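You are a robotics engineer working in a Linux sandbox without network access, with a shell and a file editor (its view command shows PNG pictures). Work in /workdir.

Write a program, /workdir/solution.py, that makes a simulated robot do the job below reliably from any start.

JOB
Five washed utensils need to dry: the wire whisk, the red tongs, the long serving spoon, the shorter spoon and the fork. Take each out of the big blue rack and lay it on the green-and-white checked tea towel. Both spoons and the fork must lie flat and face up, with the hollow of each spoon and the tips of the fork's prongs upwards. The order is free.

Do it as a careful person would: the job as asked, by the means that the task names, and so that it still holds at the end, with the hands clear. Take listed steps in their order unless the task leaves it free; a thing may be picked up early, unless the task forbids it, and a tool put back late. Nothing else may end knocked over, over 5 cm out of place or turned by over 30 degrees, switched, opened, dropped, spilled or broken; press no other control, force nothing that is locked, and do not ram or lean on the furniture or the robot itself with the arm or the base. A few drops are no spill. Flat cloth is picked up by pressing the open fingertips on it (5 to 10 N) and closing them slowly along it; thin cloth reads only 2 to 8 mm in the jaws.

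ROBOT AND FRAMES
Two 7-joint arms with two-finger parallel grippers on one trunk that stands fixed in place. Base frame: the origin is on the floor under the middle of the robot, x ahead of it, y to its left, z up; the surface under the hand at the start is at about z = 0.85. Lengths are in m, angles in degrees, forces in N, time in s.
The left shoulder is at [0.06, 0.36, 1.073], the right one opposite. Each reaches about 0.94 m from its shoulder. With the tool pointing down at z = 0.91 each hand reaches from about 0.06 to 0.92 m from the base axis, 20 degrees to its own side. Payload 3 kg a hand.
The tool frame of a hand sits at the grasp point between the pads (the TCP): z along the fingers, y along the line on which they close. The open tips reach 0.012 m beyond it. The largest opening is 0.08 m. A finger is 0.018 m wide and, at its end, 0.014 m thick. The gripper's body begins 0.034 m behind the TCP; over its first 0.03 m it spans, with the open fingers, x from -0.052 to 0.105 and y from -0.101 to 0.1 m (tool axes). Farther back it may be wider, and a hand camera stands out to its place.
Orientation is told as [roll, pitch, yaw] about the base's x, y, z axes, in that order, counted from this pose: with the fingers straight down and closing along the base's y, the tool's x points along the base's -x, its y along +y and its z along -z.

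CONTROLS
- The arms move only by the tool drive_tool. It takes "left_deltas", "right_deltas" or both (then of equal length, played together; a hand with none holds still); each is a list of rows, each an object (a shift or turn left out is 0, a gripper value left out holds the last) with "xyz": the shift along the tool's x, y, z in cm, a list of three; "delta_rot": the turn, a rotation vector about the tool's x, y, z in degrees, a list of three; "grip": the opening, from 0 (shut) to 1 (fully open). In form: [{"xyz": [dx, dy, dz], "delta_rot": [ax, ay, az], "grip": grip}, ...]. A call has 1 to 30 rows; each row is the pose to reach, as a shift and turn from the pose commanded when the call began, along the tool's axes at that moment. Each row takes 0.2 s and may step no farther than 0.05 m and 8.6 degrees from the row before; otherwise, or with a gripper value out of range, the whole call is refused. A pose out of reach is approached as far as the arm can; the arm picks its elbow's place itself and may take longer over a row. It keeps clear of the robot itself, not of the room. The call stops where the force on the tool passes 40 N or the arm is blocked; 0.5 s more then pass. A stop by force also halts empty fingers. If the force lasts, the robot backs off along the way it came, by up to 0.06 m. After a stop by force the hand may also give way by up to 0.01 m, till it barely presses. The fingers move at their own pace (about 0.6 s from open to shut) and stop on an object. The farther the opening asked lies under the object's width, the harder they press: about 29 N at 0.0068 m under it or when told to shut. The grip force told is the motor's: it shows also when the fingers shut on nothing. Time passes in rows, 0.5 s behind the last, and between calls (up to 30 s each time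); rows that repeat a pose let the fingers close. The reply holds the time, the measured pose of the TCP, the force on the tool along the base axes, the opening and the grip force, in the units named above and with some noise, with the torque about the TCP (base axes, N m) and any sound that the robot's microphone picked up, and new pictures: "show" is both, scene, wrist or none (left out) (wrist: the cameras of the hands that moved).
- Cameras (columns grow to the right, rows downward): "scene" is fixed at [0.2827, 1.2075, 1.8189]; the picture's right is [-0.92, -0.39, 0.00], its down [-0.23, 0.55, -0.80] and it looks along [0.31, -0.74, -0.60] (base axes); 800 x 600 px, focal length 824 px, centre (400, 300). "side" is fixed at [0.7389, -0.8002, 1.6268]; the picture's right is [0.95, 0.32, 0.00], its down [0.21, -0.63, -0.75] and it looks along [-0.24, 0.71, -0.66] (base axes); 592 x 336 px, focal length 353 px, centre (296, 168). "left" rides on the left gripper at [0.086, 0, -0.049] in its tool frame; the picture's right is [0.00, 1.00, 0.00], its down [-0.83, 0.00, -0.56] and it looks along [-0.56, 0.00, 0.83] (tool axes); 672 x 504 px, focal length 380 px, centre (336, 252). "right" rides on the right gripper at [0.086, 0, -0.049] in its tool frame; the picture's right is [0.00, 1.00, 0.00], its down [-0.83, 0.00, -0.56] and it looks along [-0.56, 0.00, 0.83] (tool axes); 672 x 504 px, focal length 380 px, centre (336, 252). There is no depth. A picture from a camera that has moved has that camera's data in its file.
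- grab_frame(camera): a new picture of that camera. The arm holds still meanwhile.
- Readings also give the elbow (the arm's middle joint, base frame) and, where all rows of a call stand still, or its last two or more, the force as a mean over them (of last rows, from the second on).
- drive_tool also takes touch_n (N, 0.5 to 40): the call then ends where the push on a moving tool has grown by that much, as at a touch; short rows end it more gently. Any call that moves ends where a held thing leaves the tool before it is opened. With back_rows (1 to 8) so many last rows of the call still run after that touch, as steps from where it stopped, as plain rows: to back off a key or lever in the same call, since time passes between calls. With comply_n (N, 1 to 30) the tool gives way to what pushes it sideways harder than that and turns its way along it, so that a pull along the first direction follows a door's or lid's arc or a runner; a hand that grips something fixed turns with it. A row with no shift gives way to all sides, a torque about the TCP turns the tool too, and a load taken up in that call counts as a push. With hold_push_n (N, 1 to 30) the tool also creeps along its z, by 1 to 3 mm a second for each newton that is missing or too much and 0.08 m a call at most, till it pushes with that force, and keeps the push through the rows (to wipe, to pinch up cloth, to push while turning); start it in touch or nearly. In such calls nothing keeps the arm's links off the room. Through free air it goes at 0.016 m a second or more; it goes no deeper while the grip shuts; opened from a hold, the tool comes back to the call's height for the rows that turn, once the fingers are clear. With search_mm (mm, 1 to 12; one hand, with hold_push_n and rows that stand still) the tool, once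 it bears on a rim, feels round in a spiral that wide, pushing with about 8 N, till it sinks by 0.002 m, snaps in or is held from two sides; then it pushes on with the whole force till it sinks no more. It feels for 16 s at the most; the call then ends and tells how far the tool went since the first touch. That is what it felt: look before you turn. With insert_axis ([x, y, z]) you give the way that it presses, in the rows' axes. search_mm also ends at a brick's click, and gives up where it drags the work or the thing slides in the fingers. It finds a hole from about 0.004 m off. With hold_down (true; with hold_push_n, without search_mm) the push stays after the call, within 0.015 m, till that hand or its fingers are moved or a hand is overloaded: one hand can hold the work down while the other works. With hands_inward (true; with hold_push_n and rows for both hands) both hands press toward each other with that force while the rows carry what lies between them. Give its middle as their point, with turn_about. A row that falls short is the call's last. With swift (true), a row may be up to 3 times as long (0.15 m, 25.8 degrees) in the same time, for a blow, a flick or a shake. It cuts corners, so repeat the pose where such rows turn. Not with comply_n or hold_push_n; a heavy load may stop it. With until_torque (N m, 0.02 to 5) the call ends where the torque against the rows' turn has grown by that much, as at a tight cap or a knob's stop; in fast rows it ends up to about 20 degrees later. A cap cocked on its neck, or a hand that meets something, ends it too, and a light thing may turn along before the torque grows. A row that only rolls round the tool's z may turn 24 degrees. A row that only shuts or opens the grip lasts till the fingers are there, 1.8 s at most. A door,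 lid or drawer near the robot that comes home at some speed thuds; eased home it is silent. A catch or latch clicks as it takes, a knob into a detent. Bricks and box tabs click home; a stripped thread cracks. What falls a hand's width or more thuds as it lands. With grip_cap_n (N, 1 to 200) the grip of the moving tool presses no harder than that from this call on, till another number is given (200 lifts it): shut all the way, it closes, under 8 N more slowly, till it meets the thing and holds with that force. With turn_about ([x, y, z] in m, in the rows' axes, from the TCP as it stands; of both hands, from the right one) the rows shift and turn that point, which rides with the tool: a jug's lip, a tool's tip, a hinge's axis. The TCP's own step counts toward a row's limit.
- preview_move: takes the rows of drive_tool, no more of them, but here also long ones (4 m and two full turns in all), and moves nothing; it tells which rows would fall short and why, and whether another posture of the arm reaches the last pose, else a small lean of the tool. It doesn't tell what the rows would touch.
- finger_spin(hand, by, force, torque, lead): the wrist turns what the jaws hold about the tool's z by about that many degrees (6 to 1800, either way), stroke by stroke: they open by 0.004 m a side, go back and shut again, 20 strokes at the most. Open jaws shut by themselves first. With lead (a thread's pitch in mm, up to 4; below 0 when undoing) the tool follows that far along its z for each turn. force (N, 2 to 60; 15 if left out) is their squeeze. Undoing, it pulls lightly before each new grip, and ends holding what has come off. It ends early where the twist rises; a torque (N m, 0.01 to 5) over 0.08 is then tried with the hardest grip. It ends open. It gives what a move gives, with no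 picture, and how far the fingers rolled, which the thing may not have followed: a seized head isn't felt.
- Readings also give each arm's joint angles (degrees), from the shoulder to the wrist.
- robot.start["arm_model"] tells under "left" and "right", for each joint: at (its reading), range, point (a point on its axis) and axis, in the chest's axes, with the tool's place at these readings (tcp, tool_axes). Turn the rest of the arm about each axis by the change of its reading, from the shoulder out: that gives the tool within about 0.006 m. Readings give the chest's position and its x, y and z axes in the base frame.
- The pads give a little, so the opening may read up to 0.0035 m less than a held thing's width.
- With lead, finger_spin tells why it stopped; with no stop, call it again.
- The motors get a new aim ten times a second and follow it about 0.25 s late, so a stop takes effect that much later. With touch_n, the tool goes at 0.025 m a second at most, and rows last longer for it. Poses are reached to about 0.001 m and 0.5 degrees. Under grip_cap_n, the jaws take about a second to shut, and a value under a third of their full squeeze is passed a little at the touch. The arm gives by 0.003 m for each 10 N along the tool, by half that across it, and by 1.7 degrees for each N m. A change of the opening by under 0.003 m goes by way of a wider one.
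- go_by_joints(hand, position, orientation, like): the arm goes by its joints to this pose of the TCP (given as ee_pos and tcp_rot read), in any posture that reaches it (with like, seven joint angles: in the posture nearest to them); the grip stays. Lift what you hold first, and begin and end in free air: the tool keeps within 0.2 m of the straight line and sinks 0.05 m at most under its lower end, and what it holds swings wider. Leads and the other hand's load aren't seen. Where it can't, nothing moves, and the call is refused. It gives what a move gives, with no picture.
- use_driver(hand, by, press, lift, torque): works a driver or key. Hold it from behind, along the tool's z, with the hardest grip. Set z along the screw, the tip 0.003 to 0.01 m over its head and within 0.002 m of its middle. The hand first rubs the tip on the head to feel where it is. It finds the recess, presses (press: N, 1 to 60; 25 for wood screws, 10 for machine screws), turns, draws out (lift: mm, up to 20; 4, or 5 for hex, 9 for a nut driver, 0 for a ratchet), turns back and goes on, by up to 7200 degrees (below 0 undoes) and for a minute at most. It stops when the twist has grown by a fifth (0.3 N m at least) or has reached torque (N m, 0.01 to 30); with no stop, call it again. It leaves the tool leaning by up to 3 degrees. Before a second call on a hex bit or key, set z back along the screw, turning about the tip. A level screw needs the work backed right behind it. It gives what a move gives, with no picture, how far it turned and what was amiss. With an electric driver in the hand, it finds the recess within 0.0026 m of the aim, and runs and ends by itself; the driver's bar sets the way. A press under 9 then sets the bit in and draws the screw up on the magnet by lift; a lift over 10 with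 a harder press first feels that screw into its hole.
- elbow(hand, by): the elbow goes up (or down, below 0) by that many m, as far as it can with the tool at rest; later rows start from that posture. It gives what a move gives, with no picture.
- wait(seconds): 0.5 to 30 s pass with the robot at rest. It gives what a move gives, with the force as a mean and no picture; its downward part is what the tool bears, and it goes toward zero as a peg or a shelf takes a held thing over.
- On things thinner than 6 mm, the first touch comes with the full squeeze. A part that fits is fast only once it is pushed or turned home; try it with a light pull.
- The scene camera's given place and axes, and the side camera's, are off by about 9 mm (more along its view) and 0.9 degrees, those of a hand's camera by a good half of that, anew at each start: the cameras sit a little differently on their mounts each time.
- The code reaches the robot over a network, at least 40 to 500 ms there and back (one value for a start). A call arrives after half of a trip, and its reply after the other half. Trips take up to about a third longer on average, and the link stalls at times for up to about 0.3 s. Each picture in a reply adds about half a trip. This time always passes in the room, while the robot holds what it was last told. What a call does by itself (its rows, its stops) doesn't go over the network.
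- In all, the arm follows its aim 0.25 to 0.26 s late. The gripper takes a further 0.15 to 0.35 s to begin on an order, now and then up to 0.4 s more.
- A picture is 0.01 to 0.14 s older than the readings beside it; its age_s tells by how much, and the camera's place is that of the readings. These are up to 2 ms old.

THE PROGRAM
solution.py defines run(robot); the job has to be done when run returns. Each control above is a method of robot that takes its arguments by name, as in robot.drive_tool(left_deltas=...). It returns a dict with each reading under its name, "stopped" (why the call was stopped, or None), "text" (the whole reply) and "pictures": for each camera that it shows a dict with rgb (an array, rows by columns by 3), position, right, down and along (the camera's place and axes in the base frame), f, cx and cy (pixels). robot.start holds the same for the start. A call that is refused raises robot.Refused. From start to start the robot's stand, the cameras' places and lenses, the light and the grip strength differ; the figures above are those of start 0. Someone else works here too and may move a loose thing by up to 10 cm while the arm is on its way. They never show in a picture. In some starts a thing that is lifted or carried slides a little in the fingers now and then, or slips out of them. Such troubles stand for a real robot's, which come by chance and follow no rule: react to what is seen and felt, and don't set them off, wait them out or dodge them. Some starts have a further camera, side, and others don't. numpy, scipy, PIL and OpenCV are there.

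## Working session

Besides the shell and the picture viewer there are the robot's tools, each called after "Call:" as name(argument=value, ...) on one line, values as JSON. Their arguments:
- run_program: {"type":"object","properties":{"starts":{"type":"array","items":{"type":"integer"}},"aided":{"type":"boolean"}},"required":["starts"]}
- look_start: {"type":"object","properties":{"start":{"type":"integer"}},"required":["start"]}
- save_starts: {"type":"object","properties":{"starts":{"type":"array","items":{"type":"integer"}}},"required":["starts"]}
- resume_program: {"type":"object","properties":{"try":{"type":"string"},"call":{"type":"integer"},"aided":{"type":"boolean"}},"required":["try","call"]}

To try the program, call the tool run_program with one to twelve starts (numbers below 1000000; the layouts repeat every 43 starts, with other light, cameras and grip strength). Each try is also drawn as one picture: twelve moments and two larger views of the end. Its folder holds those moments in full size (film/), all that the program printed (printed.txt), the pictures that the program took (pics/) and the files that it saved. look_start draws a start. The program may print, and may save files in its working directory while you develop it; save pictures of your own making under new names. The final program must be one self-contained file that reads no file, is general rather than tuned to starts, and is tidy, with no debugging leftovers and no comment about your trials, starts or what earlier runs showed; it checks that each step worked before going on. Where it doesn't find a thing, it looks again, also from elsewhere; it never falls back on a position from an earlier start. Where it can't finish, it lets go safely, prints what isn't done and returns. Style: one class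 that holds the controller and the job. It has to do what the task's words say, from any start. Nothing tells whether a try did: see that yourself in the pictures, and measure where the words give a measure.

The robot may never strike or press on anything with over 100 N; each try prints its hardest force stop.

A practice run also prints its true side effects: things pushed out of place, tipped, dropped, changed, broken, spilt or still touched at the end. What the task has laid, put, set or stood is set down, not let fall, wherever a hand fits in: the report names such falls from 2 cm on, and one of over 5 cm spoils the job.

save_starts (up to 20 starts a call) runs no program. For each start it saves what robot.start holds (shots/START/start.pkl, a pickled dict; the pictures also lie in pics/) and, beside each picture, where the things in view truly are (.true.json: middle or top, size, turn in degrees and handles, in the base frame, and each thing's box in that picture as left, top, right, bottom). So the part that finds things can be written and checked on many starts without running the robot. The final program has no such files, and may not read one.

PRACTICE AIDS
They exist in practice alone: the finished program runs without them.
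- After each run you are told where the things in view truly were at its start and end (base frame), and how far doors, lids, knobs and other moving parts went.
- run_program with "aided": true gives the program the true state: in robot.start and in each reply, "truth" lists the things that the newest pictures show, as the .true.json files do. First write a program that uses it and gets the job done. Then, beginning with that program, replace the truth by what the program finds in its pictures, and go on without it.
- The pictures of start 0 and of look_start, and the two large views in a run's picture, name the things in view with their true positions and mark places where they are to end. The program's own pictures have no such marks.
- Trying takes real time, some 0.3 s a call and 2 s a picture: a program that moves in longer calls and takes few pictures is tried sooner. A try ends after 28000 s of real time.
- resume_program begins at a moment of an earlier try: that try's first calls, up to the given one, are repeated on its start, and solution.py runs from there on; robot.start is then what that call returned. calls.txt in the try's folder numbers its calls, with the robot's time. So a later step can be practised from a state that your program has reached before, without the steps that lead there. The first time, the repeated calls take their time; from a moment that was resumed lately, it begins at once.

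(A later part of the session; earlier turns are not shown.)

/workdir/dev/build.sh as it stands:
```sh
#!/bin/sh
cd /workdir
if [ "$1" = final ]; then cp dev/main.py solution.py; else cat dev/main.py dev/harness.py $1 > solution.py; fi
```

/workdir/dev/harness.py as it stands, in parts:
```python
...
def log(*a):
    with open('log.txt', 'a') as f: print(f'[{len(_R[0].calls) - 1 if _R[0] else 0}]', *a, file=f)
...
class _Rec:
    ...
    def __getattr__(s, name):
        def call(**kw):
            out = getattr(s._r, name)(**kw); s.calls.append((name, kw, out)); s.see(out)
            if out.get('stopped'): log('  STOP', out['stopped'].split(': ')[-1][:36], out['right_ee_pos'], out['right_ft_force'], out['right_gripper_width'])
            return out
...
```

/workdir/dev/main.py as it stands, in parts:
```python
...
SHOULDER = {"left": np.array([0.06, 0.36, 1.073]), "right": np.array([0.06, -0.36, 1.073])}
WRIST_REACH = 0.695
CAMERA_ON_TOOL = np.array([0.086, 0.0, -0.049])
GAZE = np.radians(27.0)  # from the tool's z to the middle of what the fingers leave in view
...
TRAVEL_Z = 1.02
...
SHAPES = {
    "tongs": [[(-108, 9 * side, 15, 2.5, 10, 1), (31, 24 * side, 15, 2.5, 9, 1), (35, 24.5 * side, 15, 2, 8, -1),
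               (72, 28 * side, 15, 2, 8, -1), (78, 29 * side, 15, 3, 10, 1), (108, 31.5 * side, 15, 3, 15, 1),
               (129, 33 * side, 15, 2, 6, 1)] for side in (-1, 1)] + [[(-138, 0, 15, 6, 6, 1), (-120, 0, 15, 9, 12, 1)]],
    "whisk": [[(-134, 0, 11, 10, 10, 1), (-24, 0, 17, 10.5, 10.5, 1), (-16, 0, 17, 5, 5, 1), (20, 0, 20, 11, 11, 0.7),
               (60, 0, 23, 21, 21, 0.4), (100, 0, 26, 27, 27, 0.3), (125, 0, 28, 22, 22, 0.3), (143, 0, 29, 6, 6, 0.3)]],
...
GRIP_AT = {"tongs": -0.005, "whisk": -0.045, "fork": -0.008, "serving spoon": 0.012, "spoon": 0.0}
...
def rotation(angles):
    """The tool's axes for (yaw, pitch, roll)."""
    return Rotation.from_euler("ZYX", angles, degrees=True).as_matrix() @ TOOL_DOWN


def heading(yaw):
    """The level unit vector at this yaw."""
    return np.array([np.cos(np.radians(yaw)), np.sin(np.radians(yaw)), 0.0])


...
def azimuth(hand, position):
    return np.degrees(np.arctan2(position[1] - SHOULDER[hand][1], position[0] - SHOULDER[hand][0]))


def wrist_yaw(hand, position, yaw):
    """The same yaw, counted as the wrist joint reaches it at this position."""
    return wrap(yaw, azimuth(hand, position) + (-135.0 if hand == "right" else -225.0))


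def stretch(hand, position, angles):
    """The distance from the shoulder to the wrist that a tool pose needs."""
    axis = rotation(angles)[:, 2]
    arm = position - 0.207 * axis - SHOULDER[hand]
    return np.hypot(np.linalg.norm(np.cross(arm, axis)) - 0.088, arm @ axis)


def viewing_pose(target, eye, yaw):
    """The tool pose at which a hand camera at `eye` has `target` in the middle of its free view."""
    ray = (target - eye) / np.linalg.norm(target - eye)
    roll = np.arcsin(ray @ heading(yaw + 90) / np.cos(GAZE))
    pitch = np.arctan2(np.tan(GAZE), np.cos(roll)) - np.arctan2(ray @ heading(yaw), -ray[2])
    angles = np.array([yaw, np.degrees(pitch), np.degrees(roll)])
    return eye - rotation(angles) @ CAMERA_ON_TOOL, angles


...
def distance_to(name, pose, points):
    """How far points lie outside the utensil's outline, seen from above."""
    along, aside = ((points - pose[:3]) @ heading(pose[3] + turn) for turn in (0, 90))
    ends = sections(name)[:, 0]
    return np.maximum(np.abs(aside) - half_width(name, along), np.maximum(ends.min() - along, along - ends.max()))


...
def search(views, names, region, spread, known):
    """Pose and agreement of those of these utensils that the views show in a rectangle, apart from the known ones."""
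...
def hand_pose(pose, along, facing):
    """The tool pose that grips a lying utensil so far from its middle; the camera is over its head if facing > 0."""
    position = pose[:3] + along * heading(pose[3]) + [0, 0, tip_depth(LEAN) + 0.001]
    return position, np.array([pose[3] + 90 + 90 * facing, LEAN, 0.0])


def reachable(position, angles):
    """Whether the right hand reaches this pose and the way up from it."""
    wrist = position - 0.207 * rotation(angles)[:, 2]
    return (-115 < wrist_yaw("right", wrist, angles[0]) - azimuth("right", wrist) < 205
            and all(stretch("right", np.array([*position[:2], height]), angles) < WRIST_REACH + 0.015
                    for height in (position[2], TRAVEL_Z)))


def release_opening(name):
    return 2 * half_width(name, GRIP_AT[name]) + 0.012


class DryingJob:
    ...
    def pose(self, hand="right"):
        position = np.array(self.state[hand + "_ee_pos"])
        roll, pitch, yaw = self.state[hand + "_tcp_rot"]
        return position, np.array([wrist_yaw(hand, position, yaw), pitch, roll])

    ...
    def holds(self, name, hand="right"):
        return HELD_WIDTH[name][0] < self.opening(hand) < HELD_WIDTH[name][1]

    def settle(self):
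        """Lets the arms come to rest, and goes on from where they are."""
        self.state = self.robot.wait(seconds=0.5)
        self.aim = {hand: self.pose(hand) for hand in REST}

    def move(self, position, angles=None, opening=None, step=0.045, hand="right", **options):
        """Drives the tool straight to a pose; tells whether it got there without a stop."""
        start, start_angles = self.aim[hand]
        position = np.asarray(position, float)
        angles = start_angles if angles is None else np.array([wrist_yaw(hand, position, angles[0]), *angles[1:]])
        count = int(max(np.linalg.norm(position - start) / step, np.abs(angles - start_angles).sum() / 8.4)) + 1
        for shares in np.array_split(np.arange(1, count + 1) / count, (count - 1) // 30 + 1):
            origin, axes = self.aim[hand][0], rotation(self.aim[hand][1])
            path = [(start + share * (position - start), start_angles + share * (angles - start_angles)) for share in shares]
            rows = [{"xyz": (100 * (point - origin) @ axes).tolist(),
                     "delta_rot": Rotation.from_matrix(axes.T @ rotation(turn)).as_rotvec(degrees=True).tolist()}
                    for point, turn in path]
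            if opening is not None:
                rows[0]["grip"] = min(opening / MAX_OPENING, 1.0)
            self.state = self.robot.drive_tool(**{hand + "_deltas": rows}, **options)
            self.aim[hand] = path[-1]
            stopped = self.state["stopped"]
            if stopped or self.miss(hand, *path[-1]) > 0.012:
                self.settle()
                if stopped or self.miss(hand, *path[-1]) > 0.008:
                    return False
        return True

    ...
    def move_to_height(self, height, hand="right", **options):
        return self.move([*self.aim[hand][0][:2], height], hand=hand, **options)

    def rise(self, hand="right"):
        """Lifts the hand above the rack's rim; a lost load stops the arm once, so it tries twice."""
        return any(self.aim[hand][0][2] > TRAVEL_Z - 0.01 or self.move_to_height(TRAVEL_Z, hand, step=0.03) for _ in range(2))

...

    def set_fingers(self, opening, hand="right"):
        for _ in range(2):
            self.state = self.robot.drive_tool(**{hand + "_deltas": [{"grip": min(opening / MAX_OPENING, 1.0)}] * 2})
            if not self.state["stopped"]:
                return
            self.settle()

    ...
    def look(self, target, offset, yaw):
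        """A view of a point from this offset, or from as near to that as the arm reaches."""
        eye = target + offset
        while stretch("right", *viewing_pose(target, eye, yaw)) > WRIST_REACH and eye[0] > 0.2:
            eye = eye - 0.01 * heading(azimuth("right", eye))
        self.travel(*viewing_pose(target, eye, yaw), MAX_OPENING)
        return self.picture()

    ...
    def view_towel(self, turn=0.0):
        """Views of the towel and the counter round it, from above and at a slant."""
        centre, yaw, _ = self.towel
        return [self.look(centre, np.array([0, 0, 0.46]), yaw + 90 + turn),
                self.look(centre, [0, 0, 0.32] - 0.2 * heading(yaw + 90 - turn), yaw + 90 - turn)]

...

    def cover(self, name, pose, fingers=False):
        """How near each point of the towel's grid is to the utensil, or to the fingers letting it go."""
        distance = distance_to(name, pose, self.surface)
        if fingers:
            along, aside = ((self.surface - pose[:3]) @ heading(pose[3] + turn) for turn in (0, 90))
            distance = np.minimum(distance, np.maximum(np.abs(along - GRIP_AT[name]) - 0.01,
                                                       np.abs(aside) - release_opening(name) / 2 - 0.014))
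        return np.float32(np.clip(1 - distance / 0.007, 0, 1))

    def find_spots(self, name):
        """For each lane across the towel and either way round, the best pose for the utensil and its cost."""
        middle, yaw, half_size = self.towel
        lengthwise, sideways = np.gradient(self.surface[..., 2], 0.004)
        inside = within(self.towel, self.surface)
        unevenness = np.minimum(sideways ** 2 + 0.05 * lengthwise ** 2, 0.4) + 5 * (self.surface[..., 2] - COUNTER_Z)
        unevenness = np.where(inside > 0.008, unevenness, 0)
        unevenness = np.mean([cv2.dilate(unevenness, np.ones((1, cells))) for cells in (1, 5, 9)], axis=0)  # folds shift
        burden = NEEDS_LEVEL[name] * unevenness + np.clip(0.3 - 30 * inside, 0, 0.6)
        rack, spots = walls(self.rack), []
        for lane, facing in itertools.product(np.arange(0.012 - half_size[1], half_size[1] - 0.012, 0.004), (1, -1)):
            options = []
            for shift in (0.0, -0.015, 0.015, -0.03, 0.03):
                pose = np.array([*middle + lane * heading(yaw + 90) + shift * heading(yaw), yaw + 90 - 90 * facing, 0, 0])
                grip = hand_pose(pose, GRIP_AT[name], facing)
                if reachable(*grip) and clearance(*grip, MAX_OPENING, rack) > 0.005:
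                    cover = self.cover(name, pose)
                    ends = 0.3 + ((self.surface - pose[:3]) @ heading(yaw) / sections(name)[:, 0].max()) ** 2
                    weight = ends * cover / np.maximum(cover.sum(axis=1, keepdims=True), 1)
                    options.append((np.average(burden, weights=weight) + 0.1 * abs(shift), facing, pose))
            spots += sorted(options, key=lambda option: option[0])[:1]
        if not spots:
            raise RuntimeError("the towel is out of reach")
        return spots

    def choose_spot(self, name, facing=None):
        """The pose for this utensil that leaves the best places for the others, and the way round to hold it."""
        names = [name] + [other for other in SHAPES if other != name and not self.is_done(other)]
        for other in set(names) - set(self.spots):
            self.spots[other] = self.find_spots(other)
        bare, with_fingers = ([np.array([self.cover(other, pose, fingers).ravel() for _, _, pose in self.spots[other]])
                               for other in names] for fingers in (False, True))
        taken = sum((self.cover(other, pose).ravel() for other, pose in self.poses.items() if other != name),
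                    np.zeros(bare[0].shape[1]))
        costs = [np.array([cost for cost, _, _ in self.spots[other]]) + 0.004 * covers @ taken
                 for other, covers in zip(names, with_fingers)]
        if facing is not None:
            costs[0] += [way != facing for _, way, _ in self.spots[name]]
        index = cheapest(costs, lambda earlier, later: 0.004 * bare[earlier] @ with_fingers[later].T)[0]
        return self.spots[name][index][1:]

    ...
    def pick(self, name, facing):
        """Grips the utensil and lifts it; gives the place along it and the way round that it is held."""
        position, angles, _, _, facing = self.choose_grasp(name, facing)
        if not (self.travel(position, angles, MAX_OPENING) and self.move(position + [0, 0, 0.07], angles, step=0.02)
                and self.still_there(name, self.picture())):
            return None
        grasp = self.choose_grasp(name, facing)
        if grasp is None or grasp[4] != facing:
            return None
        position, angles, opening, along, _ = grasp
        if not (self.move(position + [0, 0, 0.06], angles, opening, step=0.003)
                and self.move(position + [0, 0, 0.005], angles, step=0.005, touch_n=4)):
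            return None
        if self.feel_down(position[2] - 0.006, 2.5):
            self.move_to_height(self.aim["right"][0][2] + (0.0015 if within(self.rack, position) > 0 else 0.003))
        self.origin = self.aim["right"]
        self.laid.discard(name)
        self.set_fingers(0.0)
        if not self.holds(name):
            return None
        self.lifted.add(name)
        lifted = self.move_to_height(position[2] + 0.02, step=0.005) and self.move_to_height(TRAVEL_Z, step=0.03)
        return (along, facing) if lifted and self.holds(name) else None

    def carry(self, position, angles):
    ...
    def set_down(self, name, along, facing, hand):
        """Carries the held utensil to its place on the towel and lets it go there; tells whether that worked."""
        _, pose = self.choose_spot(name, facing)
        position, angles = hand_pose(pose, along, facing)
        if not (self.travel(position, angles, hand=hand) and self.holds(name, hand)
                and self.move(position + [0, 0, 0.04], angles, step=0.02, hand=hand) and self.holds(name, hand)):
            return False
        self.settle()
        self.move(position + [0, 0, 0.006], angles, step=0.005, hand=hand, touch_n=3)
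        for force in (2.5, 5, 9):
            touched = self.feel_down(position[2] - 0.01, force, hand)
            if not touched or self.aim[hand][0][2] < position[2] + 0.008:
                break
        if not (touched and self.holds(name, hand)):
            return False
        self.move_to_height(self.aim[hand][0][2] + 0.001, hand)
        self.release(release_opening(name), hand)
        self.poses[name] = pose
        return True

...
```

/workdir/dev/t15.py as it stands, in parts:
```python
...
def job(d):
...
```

View /workdir/dev/v.png

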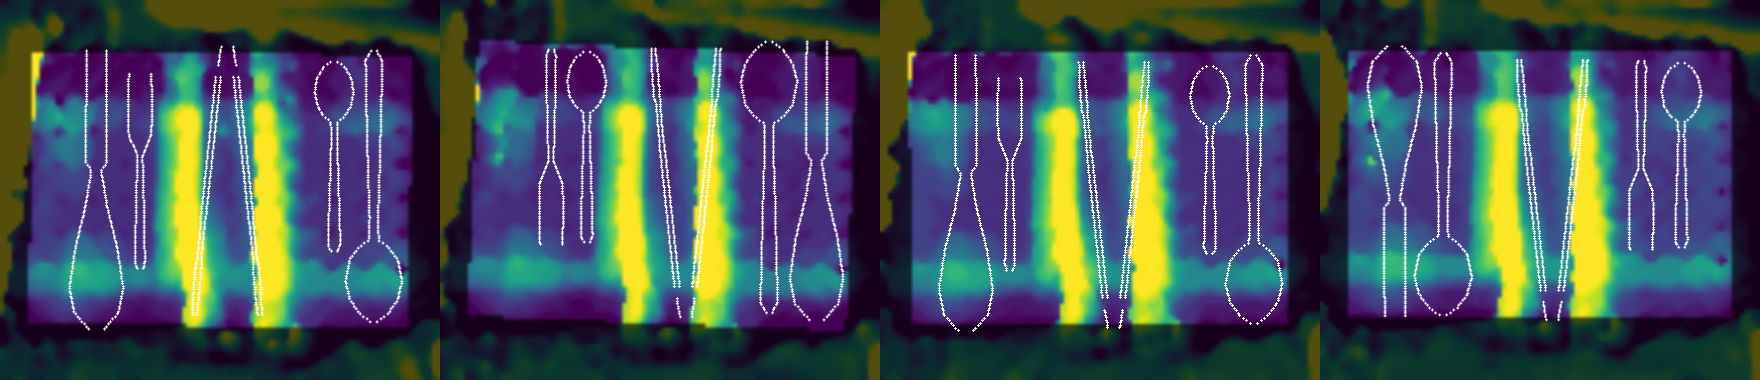

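```bash
cd /workdir && python3 dev/t15.py runs/012_start{1,3,4,9} runs/010_start{3,4} 2>&1 | tail -8
```

```text
012_start1 tongs v=0.004 u=-0.000 f=1 c=0.075 | whisk v=-0.144 u=-0.000 f=-1 c=0.109 | fork v=-0.096 u=-0.030 f=-1 c=0.050 | servi v=0.156 u=0.000 f=1 c=0.116 | spoon v=0.116 u=-0.030 f=-1 c=0.061
012_start3 tongs v=0.017 u=0.000 f=-1 c=0.071 | whisk v=-0.143 u=-0.000 f=-1 c=0.104 | fork v=0.145 u=-0.030 f=1 c=0.050 | servi v=-0.095 u=-0.000 f=1 c=0.097 | spoon v=0.109 u=-0.030 f=-1 c=0.064
012_start4 tongs v=0.015 u=-0.000 f=-1 c=0.077 | whisk v=-0.145 u=-0.000 f=-1 c=0.098 | fork v=-0.097 u=-0.030 f=-1 c=0.042 | servi v=0.155 u=0.000 f=1 c=0.106 | spoon v=0.115 u=-0.030 f=-1 c=0.055
012_start9 tongs v=0.011 u=-0.000 f=-1 c=0.068 | whisk v=-0.145 u=-0.000 f=-1 c=0.106 | fork v=0.103 u=-0.030 f=-1 c=0.060 | servi v=-0.097 u=0.000 f=1 c=0.104 | spoon v=0.139 u=-0.030 f=1 c=0.061
010_start3 tongs v=0.008 u=0.000 f=1 c=0.068 | whisk v=-0.144 u=-0.000 f=-1 c=0.107 | fork v=0.148 u=-0.030 f=1 c=0.053 | servi v=-0.096 u=-0.000 f=1 c=0.103 | spoon v=0.112 u=-0.030 f=-1 c=0.064
010_start4 tongs v=0.013 u=0.000 f=-1 c=0.070 | whisk v=-0.147 u=0.000 f=-1 c=0.098 | fork v=0.153 u=-0.030 f=1 c=0.051 | servi v=-0.099 u=-0.000 f=1 c=0.101 | spoon v=0.113 u=-0.030 f=-1 c=0.058
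```

```bash
cd /workdir && python3 - <<'E'
s=open('dev/main.py').read()
def rep(a,b,n=1):
    global s
    assert s.count(a)==n,(a,s.count(a)); s=s.replace(a,b)
def between(a,b,new):
    global s
    i=s.index(a); j=s.index(b,i); s=s[:i]+new+s[j:]
between('    def cover(','    def find_spots(','''    def cover(self, name, pose, with_hand=False):
        """What the utensil, or it and the hand letting it go, takes up of the towel's grid: low down, and higher up."""
        low = distance_to(name, pose, self.surface)
        along, aside = ((self.surface - pose[:3]) @ heading(pose[3] + turn) for turn in (0, 90))
        if with_hand:
            ahead, aside = (along - GRIP_AT[name]) * (heading(pose[3]) @ heading(self.towel[1])), np.abs(aside)
            low = np.minimum(low, np.maximum(np.abs(ahead) - 0.01, aside - release_opening(name) / 2 - 0.014))
            high = np.maximum(np.abs(ahead + 0.025) - 0.035, aside - 0.101)
        else:
            strand = np.array(SHAPES[name][0]) / 1000
            high = np.where(np.interp(along, strand[:, 0], strand[:, 2] + strand[:, 4]) > 0.036, low, 1.0)
        return np.float32(np.clip(1 - np.array([low, high]) / 0.007, 0, 1))

''')
rep('cover = self.cover(name, pose)\n','cover = self.cover(name, pose)[0]\n')
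rep('''        bare, with_fingers = ([np.array([self.cover(other, pose, fingers).ravel() for _, _, pose in self.spots[other]])
                               for other in names] for fingers in (False, True))''','''        bare, handled = ([np.array([self.cover(other, pose, with_hand).ravel() for _, _, pose in self.spots[other]])
                          for other in names] for with_hand in (False, True))''')
rep('zip(names, with_fingers)','zip(names, handled)')
rep('with_fingers[later]','handled[later]')
open('dev/main.py','w').write(s)
E
python3 dev/t15.py runs/012_start{1,3,4,9} runs/010_start{3,4} 2>&1 | tail -8; dev/build.sh; python3 -c "import solution"
```

```text
012_start1 tongs v=0.004 u=-0.000 f=1 c=0.075 | whisk v=-0.132 u=0.000 f=1 c=0.106 | fork v=-0.092 u=-0.015 f=-1 c=0.057 | servi v=0.156 u=0.000 f=1 c=0.116 | spoon v=0.116 u=-0.030 f=-1 c=0.061
012_start3 tongs v=0.017 u=0.000 f=-1 c=0.071 | whisk v=-0.135 u=-0.000 f=1 c=0.101 | fork v=0.145 u=-0.030 f=1 c=0.050 | servi v=0.105 u=-0.000 f=-1 c=0.118 | spoon v=-0.095 u=-0.030 f=-1 c=0.050
012_start4 tongs v=0.015 u=-0.000 f=-1 c=0.077 | whisk v=-0.137 u=0.000 f=1 c=0.094 | fork v=-0.097 u=-0.030 f=-1 c=0.042 | servi v=0.155 u=0.000 f=1 c=0.106 | spoon v=0.115 u=-0.030 f=-1 c=0.055
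012_start9 tongs v=0.011 u=-0.000 f=-1 c=0.068 | whisk v=-0.137 u=0.000 f=1 c=0.103 | fork v=-0.097 u=-0.030 f=-1 c=0.049 | servi v=0.103 u=-0.000 f=1 c=0.124 | spoon v=0.139 u=-0.030 f=1 c=0.061
010_start3 tongs v=0.008 u=0.000 f=1 c=0.068 | whisk v=-0.136 u=-0.000 f=1 c=0.106 | fork v=0.148 u=-0.030 f=1 c=0.053 | servi v=0.108 u=-0.000 f=-1 c=0.116 | spoon v=-0.096 u=-0.030 f=-1 c=0.058
010_start4 tongs v=0.013 u=0.000 f=-1 c=0.070 | whisk v=-0.135 u=0.000 f=1 c=0.096 | fork v=-0.095 u=-0.030 f=-1 c=0.050 | servi v=0.153 u=-0.000 f=1 c=0.108 | spoon v=0.113 u=-0.030 f=-1 c=0.058
```

View /workdir/dev/v.png

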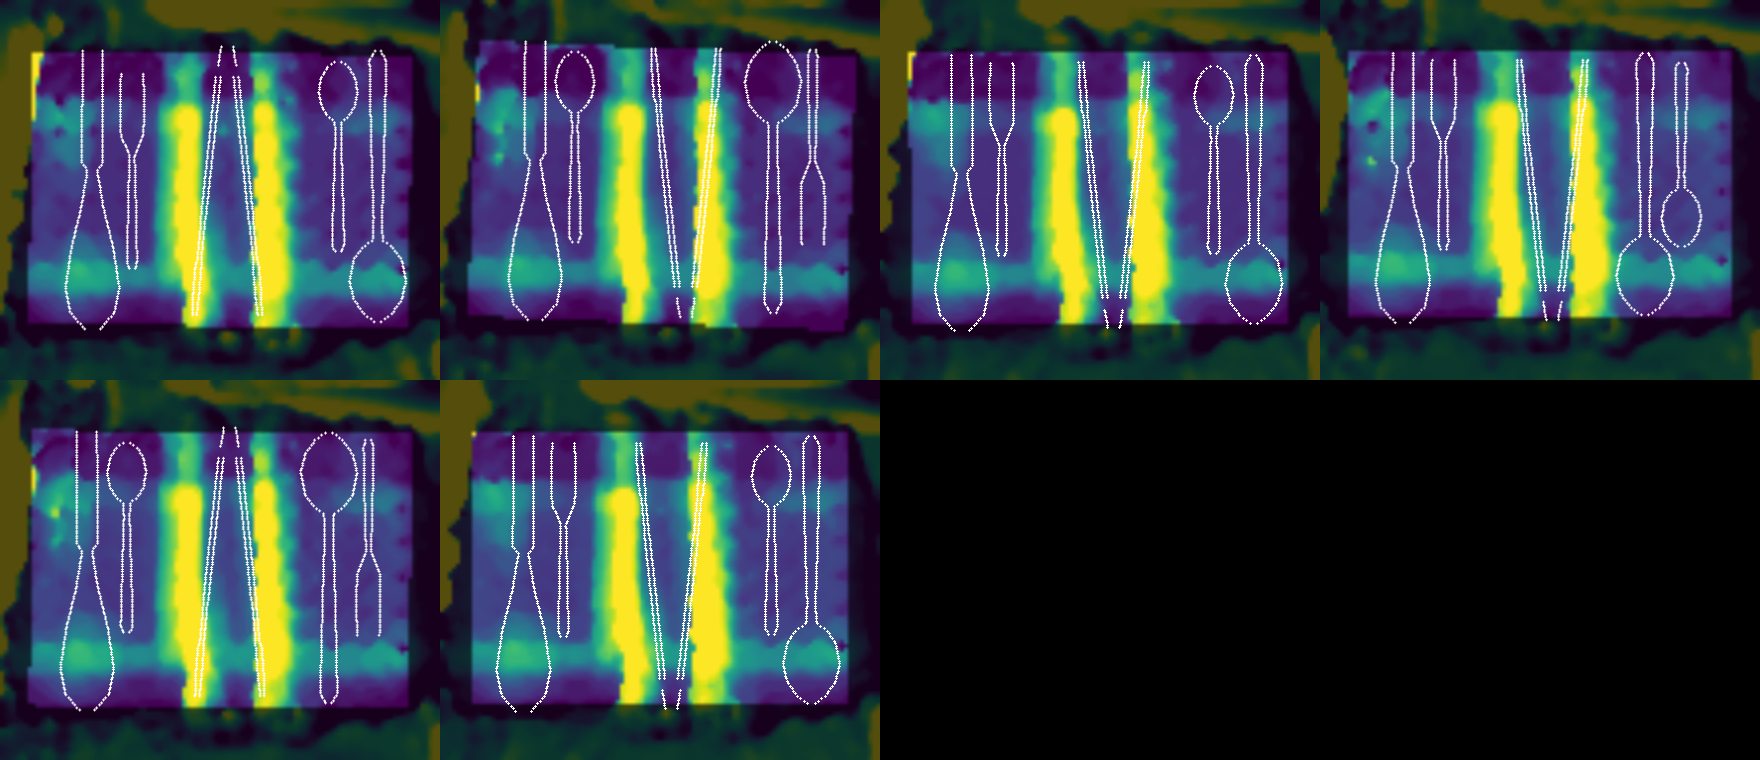

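```bash
cd /workdir && cat > dev/t16.py <<'E'
import sys; sys.path.insert(0,'dev')
from t15 import *
j=job('runs/012_start3'); c,yaw,_=j.towel
for f in (1,-1):
  for v in (0.14,0.155):
    p=np.array([*c+v*M.heading(yaw+90),yaw+90-90*f,0,0]); g,a=M.hand_pose(p,0.012,f)
    print(f,v,[round(M.stretch('right',np.array([*g[:2],z]),a),3) for z in (g[2],0.92,0.96,1.02)],M.wrist_yaw('right',g,a[0])-M.azimuth('right',g))
for n in ('serving spoon','spoon'):
  S=j.find_spots(n)
  for f in (1,-1): print(n,f,' '.join('%d:%d'%((p[:3]-c)@M.heading(yaw+90)*1000,k*1000) for k,w,p in S if w==f and k<0.16))
E
python3 dev/t16.py
```

```text
1 0.14 [np.float64(0.72), np.float64(0.721), np.float64(0.724), np.float64(0.732)] 128.3572391683743
1 0.155 [np.float64(0.732), np.float64(0.733), np.float64(0.736), np.float64(0.744)] 127.7304612208186
-1 0.14 [np.float64(0.706), np.float64(0.707), np.float64(0.71), np.float64(0.719)] 127.04921499612226
-1 0.155 [np.float64(0.719), np.float64(0.72), np.float64(0.723), np.float64(0.731)] 126.43015208944564
serving spoon 1 -130:156 -126:150 -122:142 -118:131 -114:120 -110:110 -106:102 -102:97 -98:94 -94:97 -90:108 -86:126 -82:154 101:142 105:125 109:113 113:150 117:145 121:140
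serving spoon -1 -138:158 -134:155 -130:150 -126:145 -122:138 -118:130 -114:122 -110:116 -106:112 -102:109 -98:108 -94:111 -90:121 -86:137 101:138 105:118 109:105 113:98 117:94 121:92 125:91 129:90 133:122 137:123
spoon 1 -134:123 -130:117 -126:111 -122:103 -118:91 -114:79 -110:66 -106:56 -102:50 -98:50 -94:54 -90:68 -86:96 -82:139 97:123 101:97 105:79 109:69 113:63 117:58 121:54 125:51 129:50 133:49 137:49
spoon -1 -138:158 -134:125 -130:122 -126:115 -122:105 -118:92 -114:79 -110:66 -106:56 -102:49 -98:46 -94:49 -90:66 -86:96 -82:141 97:127 101:95 105:74 109:63 113:57 117:53 121:51 125:49 129:48 133:48 137:49
```

```bash
cd /workdir && python3 - <<'E'
s=open('dev/main.py').read()
def rep(a,b,n=1):
    global s
    assert s.count(a)==n,(a,s.count(a)); s=s.replace(a,b)
def between(a,b,new):
    global s
    i=s.index(a); j=s.index(b,i); s=s[:i]+new+s[j:]
rep('WRIST_REACH = 0.695\n','WRIST_REACH = 0.713\n')
rep('''def viewing_pose(''','''def in_reach(hand, position, angles):
    """The position, drawn towards the shoulder till the arm reaches it with ease."""
    position = np.array(position)
    while stretch(hand, position, angles) > WRIST_REACH - 0.015 and position[0] > 0.2:
        position -= 0.005 * heading(azimuth(hand, position))
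    return position


def viewing_pose(''')
between('    """Whether the right hand reaches this pose and','def release_opening','''    """Whether the right hand reaches this pose."""
    wrist = position - 0.207 * rotation(angles)[:, 2]
    return (-115 < wrist_yaw("right", wrist, angles[0]) - azimuth("right", wrist) < 205
            and stretch("right", position, angles) < WRIST_REACH)


''')
between('        return any(self.aim[hand][0][2] > TRAVEL_Z','    def set_fingers','''        top = in_reach(hand, [*self.aim[hand][0][:2], TRAVEL_Z], self.aim[hand][1])
        return any(self.aim[hand][0][2] > TRAVEL_Z - 0.01 or self.move(top, step=0.03, hand=hand) for _ in range(2))

    def travel(self, position, angles, opening=None, hand="right"):
        """Goes to a pose, or to above it if it is lower than the way over the rack's rim."""
        above = in_reach(hand, [*position[:2], max(position[2], TRAVEL_Z)], angles)
        return self.rise(hand) and self.move(above, angles, opening, hand=hand)

''')
rep('''        eye = target + offset
        while stretch("right", *viewing_pose(target, eye, yaw)) > WRIST_REACH and eye[0] > 0.2:
            eye = eye - 0.01 * heading(azimuth("right", eye))
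''','''        eye = target + offset
        for _ in range(4):
            position, angles = viewing_pose(target, eye, yaw)
            eye = eye + 0.7 * (in_reach("right", position, angles) - position)
''')
rep('''        lifted = self.move_to_height(position[2] + 0.02, step=0.005) and self.move_to_height(TRAVEL_Z, step=0.03)
        return (along, facing) if lifted and self.holds(name) else None
''','''        lifted = self.move_to_height(position[2] + 0.02, step=0.005) and self.rise()
        return (along, facing) if lifted and self.holds(name) else None
''')
rep('''        if not (self.travel(position, angles, hand=hand) and self.holds(name, hand)
                and self.move(position + [0, 0, 0.04], angles, step=0.02, hand=hand) and self.holds(name, hand)):
''','''        if not (self.travel(position, angles, hand=hand) and self.holds(name, hand)
                and self.move(position + [0, 0, 0.07], angles, step=0.03, hand=hand) and self.holds(name, hand)):
''')
rep('''        self.settle()
        self.move(position + [0, 0, 0.006], angles, step=0.005, hand=hand, touch_n=3)''','''        self.move(position + [0, 0, 0.006], angles, step=0.005, hand=hand, touch_n=3)''')
rep('''self.holds(name, hand)):
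            return False
        self.move(position + [0, 0, 0.006]''','''self.holds(name, hand)):
            return False
        self.settle()
        self.move(position + [0, 0, 0.006]''')
open('dev/main.py','w').write(s)
E
python3 dev/t15.py runs/012_start{3,9} runs/010_start3 2>&1 | tail -8; dev/build.sh; python3 -c "import solution"
cat > dev/t17.py <<'E'
import sys; sys.path.insert(0,'dev')
from t15 import *
for d in ('runs/012_start3','runs/012_start4'):
  j=job(d); log=[]
  def travel(p,a,o=None,hand='right'):
    q=M.in_reach(hand,[*p[:2],max(p[2],M.TRAVEL_Z)],a); w=q-0.207*M.rotation(a)[:,2]
    print('  ',q,np.round([M.wrist_yaw('right',q,a[0]),*a[1:]]),'pulled %.3f'%np.linalg.norm(q-p),'j7 %.0f'%(M.wrist_yaw('right',q,a[0])-M.azimuth('right',w)),'eye',q+M.rotation(a)@M.CAMERA_ON_TOOL)
  j.travel=travel; j.picture=lambda:None
  c,yaw,_=j.towel; print(d); j.view_towel(); j.view_towel(90)
  for v,u in ((0.15,0.09),(-0.095,-0.09)):
    head=c+v*M.heading(yaw+90)+u*M.heading(yaw); print(' head',head)
    for aside,turn in ((0.15,180),(-0.17,90)): j.look(head,[0,0,0.21]+aside*M.heading(yaw+90),yaw+turn)
E
python3 dev/t17.py
```

```text
012_start3 tongs v=0.017 u=0.000 f=-1 c=0.071 | whisk v=-0.135 u=-0.000 f=1 c=0.101 | fork v=-0.095 u=-0.030 f=-1 c=0.038 | servi v=0.113 u=-0.000 f=-1 c=0.098 | spoon v=0.157 u=-0.030 f=1 c=0.059
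012_start9 tongs v=0.011 u=-0.000 f=-1 c=0.068 | whisk v=-0.137 u=0.000 f=1 c=0.103 | fork v=-0.097 u=-0.030 f=-1 c=0.049 | servi v=0.111 u=-0.000 f=1 c=0.108 | spoon v=0.151 u=-0.030 f=-1 c=0.068
010_start3 tongs v=0.008 u=0.000 f=1 c=0.068 | whisk v=-0.136 u=-0.000 f=1 c=0.106 | fork v=0.164 u=-0.030 f=1 c=0.066 | servi v=0.120 u=-0.000 f=-1 c=0.099 | spoon v=-0.096 u=-0.030 f=-1 c=0.058
runs/012_start3
   [0.446 0.172 1.244] [ 95.  16. -11.] pulled 0.000 j7 36 eye [0.443 0.102 1.314]
   [0.528 0.094 1.133] [95. -5.  0.] pulled 0.000 j7 53 eye [0.537 0.005 1.174]
   [0.464 0.199 1.231] [185.  27.   0.] pulled 0.000 j7 125 eye [0.518 0.204 1.314]
   [0.408 0.193 1.133] [ 5. -5.  0.] pulled 0.000 j7 -54 eye [0.319 0.185 1.174]
 head [0.593 0.361 0.854]
   [0.478 0.351 1.02 ] [185.  53.   0.] pulled 0.054 j7 115 eye [0.489 0.352 1.118]
   [0.584 0.264 1.04 ] [ 95. -15.  -5.] pulled 0.000 j7 47 eye [0.589 0.168 1.064]
 head [0.437 0.101 0.854]
   [0.375 0.213 1.02 ] [185.  34.  41.] pulled 0.035 j7 113 eye [0.423 0.25  1.099]
   [0.444 0.025 1.034] [ 95. -12.  -0.] pulled 0.000 j7 54 eye [ 0.453 -0.069  1.064]
runs/012_start4
   [0.463 0.061 1.231] [96. 27.  0.] pulled 0.000 j7 43 eye [0.469 0.007 1.314]
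   [ 0.48  -0.102  1.133] [96. -5.  0.] pulled 0.000 j7 66 eye [ 0.49  -0.192  1.174]
   [0.415 0.001 1.231] [186.  27.   0.] pulled 0.000 j7 133 eye [0.469 0.007 1.314]
   [ 0.36  -0.004  1.133] [ 6. -5. -0.] pulled 0.000 j7 -46 eye [ 0.27  -0.014  1.174]
 head [0.543 0.165 0.854]
   [0.467 0.251 1.02 ] [186.  38.  34.] pulled 0.041 j7 118 eye [0.507 0.283 1.105]
   [0.551 0.09  1.034] [ 96. -12.   0.] pulled 0.000 j7 56 eye [ 0.561 -0.004  1.064]
 head [ 0.389 -0.097  0.854]
   [0.327 0.015 1.02 ] [186.  34.  41.] pulled 0.035 j7 114 eye [0.374 0.052 1.099]
   [ 0.397 -0.172  1.034] [ 96. -12.   0.] pulled 0.000 j7 73 eye [ 0.407 -0.266  1.064]
```

```bash
cd /workdir && python3 - <<'E'
s=open('dev/main.py').read()
a="np.array([0, 0, 0.46]), yaw + 90 + turn),"
assert a in s; open('dev/main.py','w').write(s.replace(a,"np.array([0, 0, 0.46]), yaw + 180 - turn),"))
h=open('dev/harness.py').read()
a="            if out.get('stopped'): log("
h=h.replace(a,"            if out.get('clock', 0) > 1000: raise KeyError('practice run too long')\n"+a)
open('dev/harness.py','w').write(h)
E
dev/build.sh; python3 -c "import solution"
cat > dev/brief.py <<'E'
import sys,glob,re
for d in sorted(glob.glob('runs/'+sys.argv[1]+'_*')):
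    L=open(d+'/log.txt').read().splitlines(); print('==',d[5:],L[-1][:150]); n=0
    for l in L:
        m=re.search(r'TRUTH (.*?) \[(.*?)\] (\S+) -> \[(.*?)\] (\S+) tilt (\S+)',l); show=False
        if m:
            a,b=[list(map(float,m[i].split(','))) for i in (2,4)]
            show=max(abs(x-y) for x,y in zip(a,b))>0.012 or float(m[6])>8
        elif 'STOP' in l: show='changed by as' not in l
        elif re.search(r'\] (pick|set_down|turn_over).*-> (None|False)|\] (pull_clear|turn_over|choose_pull)|Traceback|Error',l) or ('] search' in l and int(l[1:l.index(']')])>30) or ('] inspect' in l and 'False' in l.split('->')[1]): show=True
        if show:
            n+=1
            if n<=int(sys.argv[2] if len(sys.argv)>2 else 14): print('  ',re.sub(r' +',' ',l)[:140])
    if n>14: print('   ...',n,'lines')
E
```

```text
(no output)
```

Call:
run_program(starts=[1,3,10,12,13,14,15,16], aided=true)

```text
start 1: the program ran to its end; ended at 578 s after 264 calls; force stops 0; side effects: none; picture: runs/013_start1/film.png
truly, at the start (base frame, m): whisk middle [0.63, -0.48, 0.89], turned -90.0 degrees; checked tea towel middle [0.474, 0.0, 0.858]; tongs middle [0.575, -0.475, 0.878], turned -90.0 degrees; serving spoon middle [0.49, -0.48, 0.874], turned -90.0 degrees; spoon middle [0.42, -0.48, 0.872], turned -90.0 degrees; fork middle [0.35, -0.48, 0.874], turned -90.0 degrees; blue cup rack middle [0.49, -0.5, 0.901], turned -90.0 degrees; middle bench drawer middle [0.418, 0.01, 0.713], slid to 0.0 (shut 0.0, open 0.4); wine glass middle [0.84, -0.21, 0.952], turned -90.0 degrees
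truly, at the end (base frame, m): whisk middle [0.481, -0.135, 0.867], turned 8.0 degrees; checked tea towel middle [0.473, -0.002, 0.855]; tongs middle [0.468, 0.019, 0.867], turned 6.0 degrees; serving spoon middle [0.451, 0.16, 0.862], turned 5.0 degrees; spoon middle [0.427, 0.115, 0.86], turned -175.0 degrees; fork middle [0.452, -0.095, 0.863], turned -175.0 degrees; blue cup rack middle [0.49, -0.5, 0.901], turned -90.0 degrees; tea-stained mug middle [0.562, 0.56, 0.897], turned 85.0 degrees
truly, parts that move: middle bench drawer slides from 0 (shut) to 400 (open) mm: 0 at the start, 0 to 0 on the way, 0 at the end; spray bottle trigger turns from 0 (shut) to 20 (open) degrees: -0 at the start, -0 to -0 on the way, -0 at the end
All five utensils lie on the towel.

start 3: the program ran to its end; ended at 467 s after 213 calls; force stops 0; side effects: none; picture: runs/013_start3/film.png
truly, at the start (base frame, m): whisk middle [0.68, -0.28, 0.89], turned -90.0 degrees; checked tea towel middle [0.524, 0.2, 0.858]; tongs middle [0.625, -0.275, 0.878], turned -90.0 degrees; serving spoon middle [0.54, -0.28, 0.874], turned -90.0 degrees; spoon middle [0.47, -0.28, 0.872], turned -90.0 degrees; fork middle [0.4, -0.28, 0.874], turned -90.0 degrees; blue cup rack middle [0.54, -0.3, 0.901], turned -90.0 degrees; tumbler middle [0.84, 0.25, 0.896], turned -90.0 degrees; espresso cup middle [0.83, 0.1, 0.878], turned -110.0 degrees; mug middle [0.88, 0.402, 0.897], turned -90.0 degrees; wine glass middle [0.89, -0.01, 0.952], turned -90.0 degrees; milk pan middle [0.68, 0.64, 0.899], turned 90.0 degrees; middle bench drawer middle [0.468, 0.21, 0.713], slid to 0.0 (shut 0.0, open 0.4)
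truly, at the end (base frame, m): whisk middle [0.535, 0.073, 0.878], turned 5.0 degrees; checked tea towel middle [0.524, 0.197, 0.855]; tongs middle [0.519, 0.22, 0.867], turned 8.0 degrees; serving spoon middle [0.504, 0.316, 0.862], turned -173.0 degrees; spoon middle [0.471, 0.357, 0.861], turned 5.0 degrees; fork middle [0.514, 0.108, 0.863], turned -174.0 degrees; blue cup rack middle [0.54, -0.3, 0.901], turned -90.0 degrees
truly, parts that move: middle bench drawer slides from 0 (shut) to 400 (open) mm: 0 at the start, 0 to 0 on the way, 0 at the end; right bench drawer slides from 0 (shut) to 400 (open) mm: 0 at the start, 0 to 0 on the way, 0 at the end
All five utensils lie on the towel.

start 10: the program ran to its end; ended at 467 s after 241 calls; force stops 0; side effects: none; picture: runs/013_start10/film.png
truly, at the start (base frame, m): whisk middle [0.63, -0.48, 0.89], turned -90.0 degrees; checked tea towel middle [0.474, 0.0, 0.858]; tongs middle [0.575, -0.475, 0.878], turned -90.0 degrees; serving spoon middle [0.49, -0.48, 0.874], turned -90.0 degrees; spoon middle [0.42, -0.48, 0.872], turned -90.0 degrees; fork middle [0.35, -0.48, 0.874], turned -90.0 degrees; blue cup rack middle [0.49, -0.5, 0.901], turned -90.0 degrees; tumbler middle [0.79, 0.05, 0.896], turned -90.0 degrees; mug middle [0.83, 0.202, 0.897], turned -90.0 degrees; espresso cup middle [0.78, -0.1, 0.878], turned -110.0 degrees
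truly, at the end (base frame, m): whisk middle [0.48, -0.133, 0.878], turned 5.0 degrees; checked tea towel middle [0.473, 0.001, 0.855]; tongs middle [0.481, 0.025, 0.867], turned 7.0 degrees; serving spoon middle [0.448, 0.156, 0.862], turned -174.0 degrees; spoon middle [0.446, -0.097, 0.86], turned -173.0 degrees; fork middle [0.487, 0.118, 0.862], turned -174.0 degrees; blue cup rack middle [0.49, -0.5, 0.901], turned -90.0 degrees; tea-stained mug middle [0.562, 0.56, 0.897], turned 85.0 degrees
truly, parts that move: middle bench drawer slides from 0 (shut) to 400 (open) mm: 0 at the start, 0 to 0 on the way, 0 at the end; right bench drawer slides from 0 (shut) to 400 (open) mm: 0 at the start, 0 to 0 on the way, 0 at the end; spray bottle trigger turns from 0 (shut) to 20 (open) degrees: -0 at the start, -0 to -0 on the way, -0 at the end; left bench drawer slides from 0 (shut) to 400 (open) mm: 0 at the start, 0 to 0 on the way, 0 at the end
All five utensils lie on the towel.

start 12: the program ran to its end; ended at 441 s after 256 calls; force stops 0; side effects: none; picture: runs/013_start12/film.png
truly, at the start (base frame, m): whisk middle [0.68, -0.28, 0.89], turned -90.0 degrees; checked tea towel middle [0.524, 0.2, 0.858]; tongs middle [0.625, -0.275, 0.878], turned -90.0 degrees; serving spoon middle [0.54, -0.28, 0.874], turned -90.0 degrees; spoon middle [0.47, -0.28, 0.872], turned -90.0 degrees; fork middle [0.4, -0.28, 0.874], turned -90.0 degrees; blue cup rack middle [0.54, -0.3, 0.901], turned -90.0 degrees
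truly, at the end (base frame, m): whisk middle [0.535, 0.07, 0.878], turned 5.0 degrees; checked tea towel middle [0.524, 0.196, 0.855]; tongs middle [0.516, 0.223, 0.867], turned 10.0 degrees; serving spoon middle [0.511, 0.318, 0.862], turned -173.0 degrees; spoon middle [0.505, 0.104, 0.862], turned -169.0 degrees; fork middle [0.467, 0.355, 0.863], turned 6.0 degrees; blue cup rack middle [0.54, -0.3, 0.901], turned -90.0 degrees
truly, parts that move: middle bench drawer slides from 0 (shut) to 400 (open) mm: 0 at the start, 0 to 0 on the way, 0 at the end; right bench drawer slides from 0 (shut) to 400 (open) mm: 0 at the start, 0 to 0 on the way, 0 at the end; spray bottle trigger turns from 0 (shut) to 20 (open) degrees: -0 at the start, -0 to -0 on the way, -0 at the end
All five utensils lie on the towel.

start 13: the program ran to its end; ended at 372 s after 215 calls; force stops 0; side effects: none; picture: runs/013_start13/film.png
truly, at the start (base frame, m): whisk middle [0.63, -0.48, 0.89], turned -90.0 degrees; checked tea towel middle [0.474, 0.0, 0.858]; tongs middle [0.575, -0.475, 0.878], turned -90.0 degrees; serving spoon middle [0.49, -0.48, 0.874], turned -90.0 degrees; spoon middle [0.42, -0.48, 0.872], turned -90.0 degrees; fork middle [0.35, -0.48, 0.874], turned -90.0 degrees; blue cup rack middle [0.49, -0.5, 0.901], turned -90.0 degrees; tumbler middle [0.79, 0.05, 0.896], turned -90.0 degrees; milk pan middle [0.63, 0.44, 0.899], turned 90.0 degrees; mug middle [0.83, 0.202, 0.897], turned -90.0 degrees; espresso cup middle [0.78, -0.1, 0.878], turned -110.0 degrees; middle bench drawer middle [0.418, 0.01, 0.713], slid to 0.0 (shut 0.0, open 0.4)
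truly, at the end (base frame, m): whisk middle [0.487, -0.13, 0.878], turned 5.0 degrees; checked tea towel middle [0.473, -0.001, 0.856]; tongs middle [0.471, 0.028, 0.867], turned 6.0 degrees; serving spoon middle [0.452, 0.12, 0.862], turned -173.0 degrees; spoon middle [0.449, -0.094, 0.86], turned -174.0 degrees; fork middle [0.422, 0.161, 0.863], turned 6.0 degrees; blue cup rack middle [0.49, -0.5, 0.901], turned -90.0 degrees; tea-stained mug middle [0.562, 0.56, 0.897], turned 85.0 degrees
truly, parts that move: middle bench drawer slides from 0 (shut) to 400 (open) mm: 0 at the start, 0 to 0 on the way, 0 at the end; right bench drawer slides from 0 (shut) to 400 (open) mm: 0 at the start, 0 to 0 on the way, 0 at the end; left bench drawer slides from 0 (shut) to 400 (open) mm: 0 at the start, 0 to 0 on the way, 0 at the end
All five utensils lie on the towel.

start 14: the program ran to its end; ended at 488 s after 237 calls; force stops 0; side effects: none; picture: runs/013_start14/film.png
truly, at the start (base frame, m): whisk middle [0.63, -0.43, 0.89], turned -90.0 degrees; checked tea towel middle [0.474, 0.05, 0.858]; tongs middle [0.575, -0.425, 0.878], turned -90.0 degrees; serving spoon middle [0.49, -0.43, 0.874], turned -90.0 degrees; spoon middle [0.42, -0.43, 0.872], turned -90.0 degrees; fork middle [0.35, -0.43, 0.874], turned -90.0 degrees; blue cup rack middle [0.49, -0.45, 0.901], turned -90.0 degrees; tumbler middle [0.79, 0.1, 0.896], turned -90.0 degrees; espresso cup middle [0.78, -0.05, 0.878], turned -110.0 degrees; mug middle [0.83, 0.252, 0.897], turned -90.0 degrees
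truly, at the end (base frame, m): whisk middle [0.482, -0.093, 0.877], turned -176.0 degrees; checked tea towel middle [0.474, 0.047, 0.855]; tongs middle [0.467, 0.069, 0.867], turned 6.0 degrees; serving spoon middle [0.45, 0.207, 0.862], turned 5.0 degrees; spoon middle [0.425, 0.162, 0.86], turned -175.0 degrees; fork middle [0.465, -0.045, 0.863], turned -176.0 degrees; blue cup rack middle [0.49, -0.45, 0.901], turned -90.0 degrees; tea-stained mug middle [0.562, 0.61, 0.897], turned 85.0 degrees
truly, parts that move: middle bench drawer slides from 0 (shut) to 400 (open) mm: 0 at the start, 0 to 0 on the way, 0 at the end; right bench drawer slides from 0 (shut) to 400 (open) mm: 0 at the start, 0 to 0 on the way, 0 at the end; spray bottle trigger turns from 0 (shut) to 20 (open) degrees: -0 at the start, -0 to -0 on the way, -0 at the end; left bench drawer slides from 0 (shut) to 400 (open) mm: 0 at the start, 0 to 0 on the way, 0 at the end
All five utensils lie on the towel.

start 15: the program ran to its end; ended at 433 s after 224 calls; force stops 0; side effects: none; picture: runs/013_start15/film.png
truly, at the start (base frame, m): whisk middle [0.68, -0.28, 0.89], turned -90.0 degrees; checked tea towel middle [0.524, 0.2, 0.858]; tongs middle [0.625, -0.275, 0.878], turned -90.0 degrees; serving spoon middle [0.54, -0.28, 0.874], turned -90.0 degrees; spoon middle [0.47, -0.28, 0.872], turned -90.0 degrees; fork middle [0.4, -0.28, 0.874], turned -90.0 degrees; blue cup rack middle [0.54, -0.3, 0.901], turned -90.0 degrees; tumbler middle [0.84, 0.25, 0.896], turned -90.0 degrees; espresso cup middle [0.83, 0.1, 0.878], turned -110.0 degrees; mug middle [0.88, 0.402, 0.897], turned -90.0 degrees; milk pan middle [0.68, 0.64, 0.899], turned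 90.0 degrees
truly, at the end (base frame, m): whisk middle [0.539, 0.071, 0.878], turned 6.0 degrees; checked tea towel middle [0.524, 0.198, 0.856]; tongs middle [0.522, 0.227, 0.867], turned 6.0 degrees; serving spoon middle [0.506, 0.318, 0.862], turned -173.0 degrees; spoon middle [0.474, 0.362, 0.861], turned 7.0 degrees; fork middle [0.512, 0.109, 0.864], turned -173.0 degrees; blue cup rack middle [0.54, -0.3, 0.901], turned -90.0 degrees
truly, parts that move: middle bench drawer slides from 0 (shut) to 400 (open) mm: 0 at the start, 0 to 0 on the way, 0 at the end
All five utensils lie on the towel.

start 16: the program ran to its end; ended at 434 s after 236 calls; force stops 0; side effects: none; picture: runs/013_start16/film.png
truly, at the start (base frame, m): whisk middle [0.63, -0.48, 0.89], turned -90.0 degrees; checked tea towel middle [0.474, 0.0, 0.858]; tongs middle [0.575, -0.475, 0.878], turned -90.0 degrees; serving spoon middle [0.49, -0.48, 0.874], turned -90.0 degrees; spoon middle [0.42, -0.48, 0.872], turned -90.0 degrees; fork middle [0.35, -0.48, 0.874], turned -90.0 degrees; blue cup rack middle [0.49, -0.5, 0.901], turned -90.0 degrees; tumbler middle [0.79, 0.05, 0.896], turned -90.0 degrees; espresso cup middle [0.78, -0.1, 0.878], turned -110.0 degrees; wine glass middle [0.84, -0.21, 0.952], turned -90.0 degrees
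truly, at the end (base frame, m): whisk middle [0.489, -0.142, 0.877], turned -174.0 degrees; checked tea towel middle [0.473, 0.001, 0.855]; tongs middle [0.485, 0.025, 0.866], turned 8.0 degrees; serving spoon middle [0.456, 0.115, 0.862], turned -173.0 degrees; spoon middle [0.424, 0.157, 0.861], turned 7.0 degrees; fork middle [0.5, -0.088, 0.863], turned 7.0 degrees; blue cup rack middle [0.49, -0.5, 0.901], turned -90.0 degrees; tea-stained mug middle [0.562, 0.56, 0.897], turned 85.0 degrees
truly, parts that move: middle bench drawer slides from 0 (shut) to 400 (open) mm: 0 at the start, 0 to 0 on the way, 0 at the end; right bench drawer slides from 0 (shut) to 400 (open) mm: 0 at the start, 0 to 0 on the way, 0 at the end
All five utensils lie on the towel.
```

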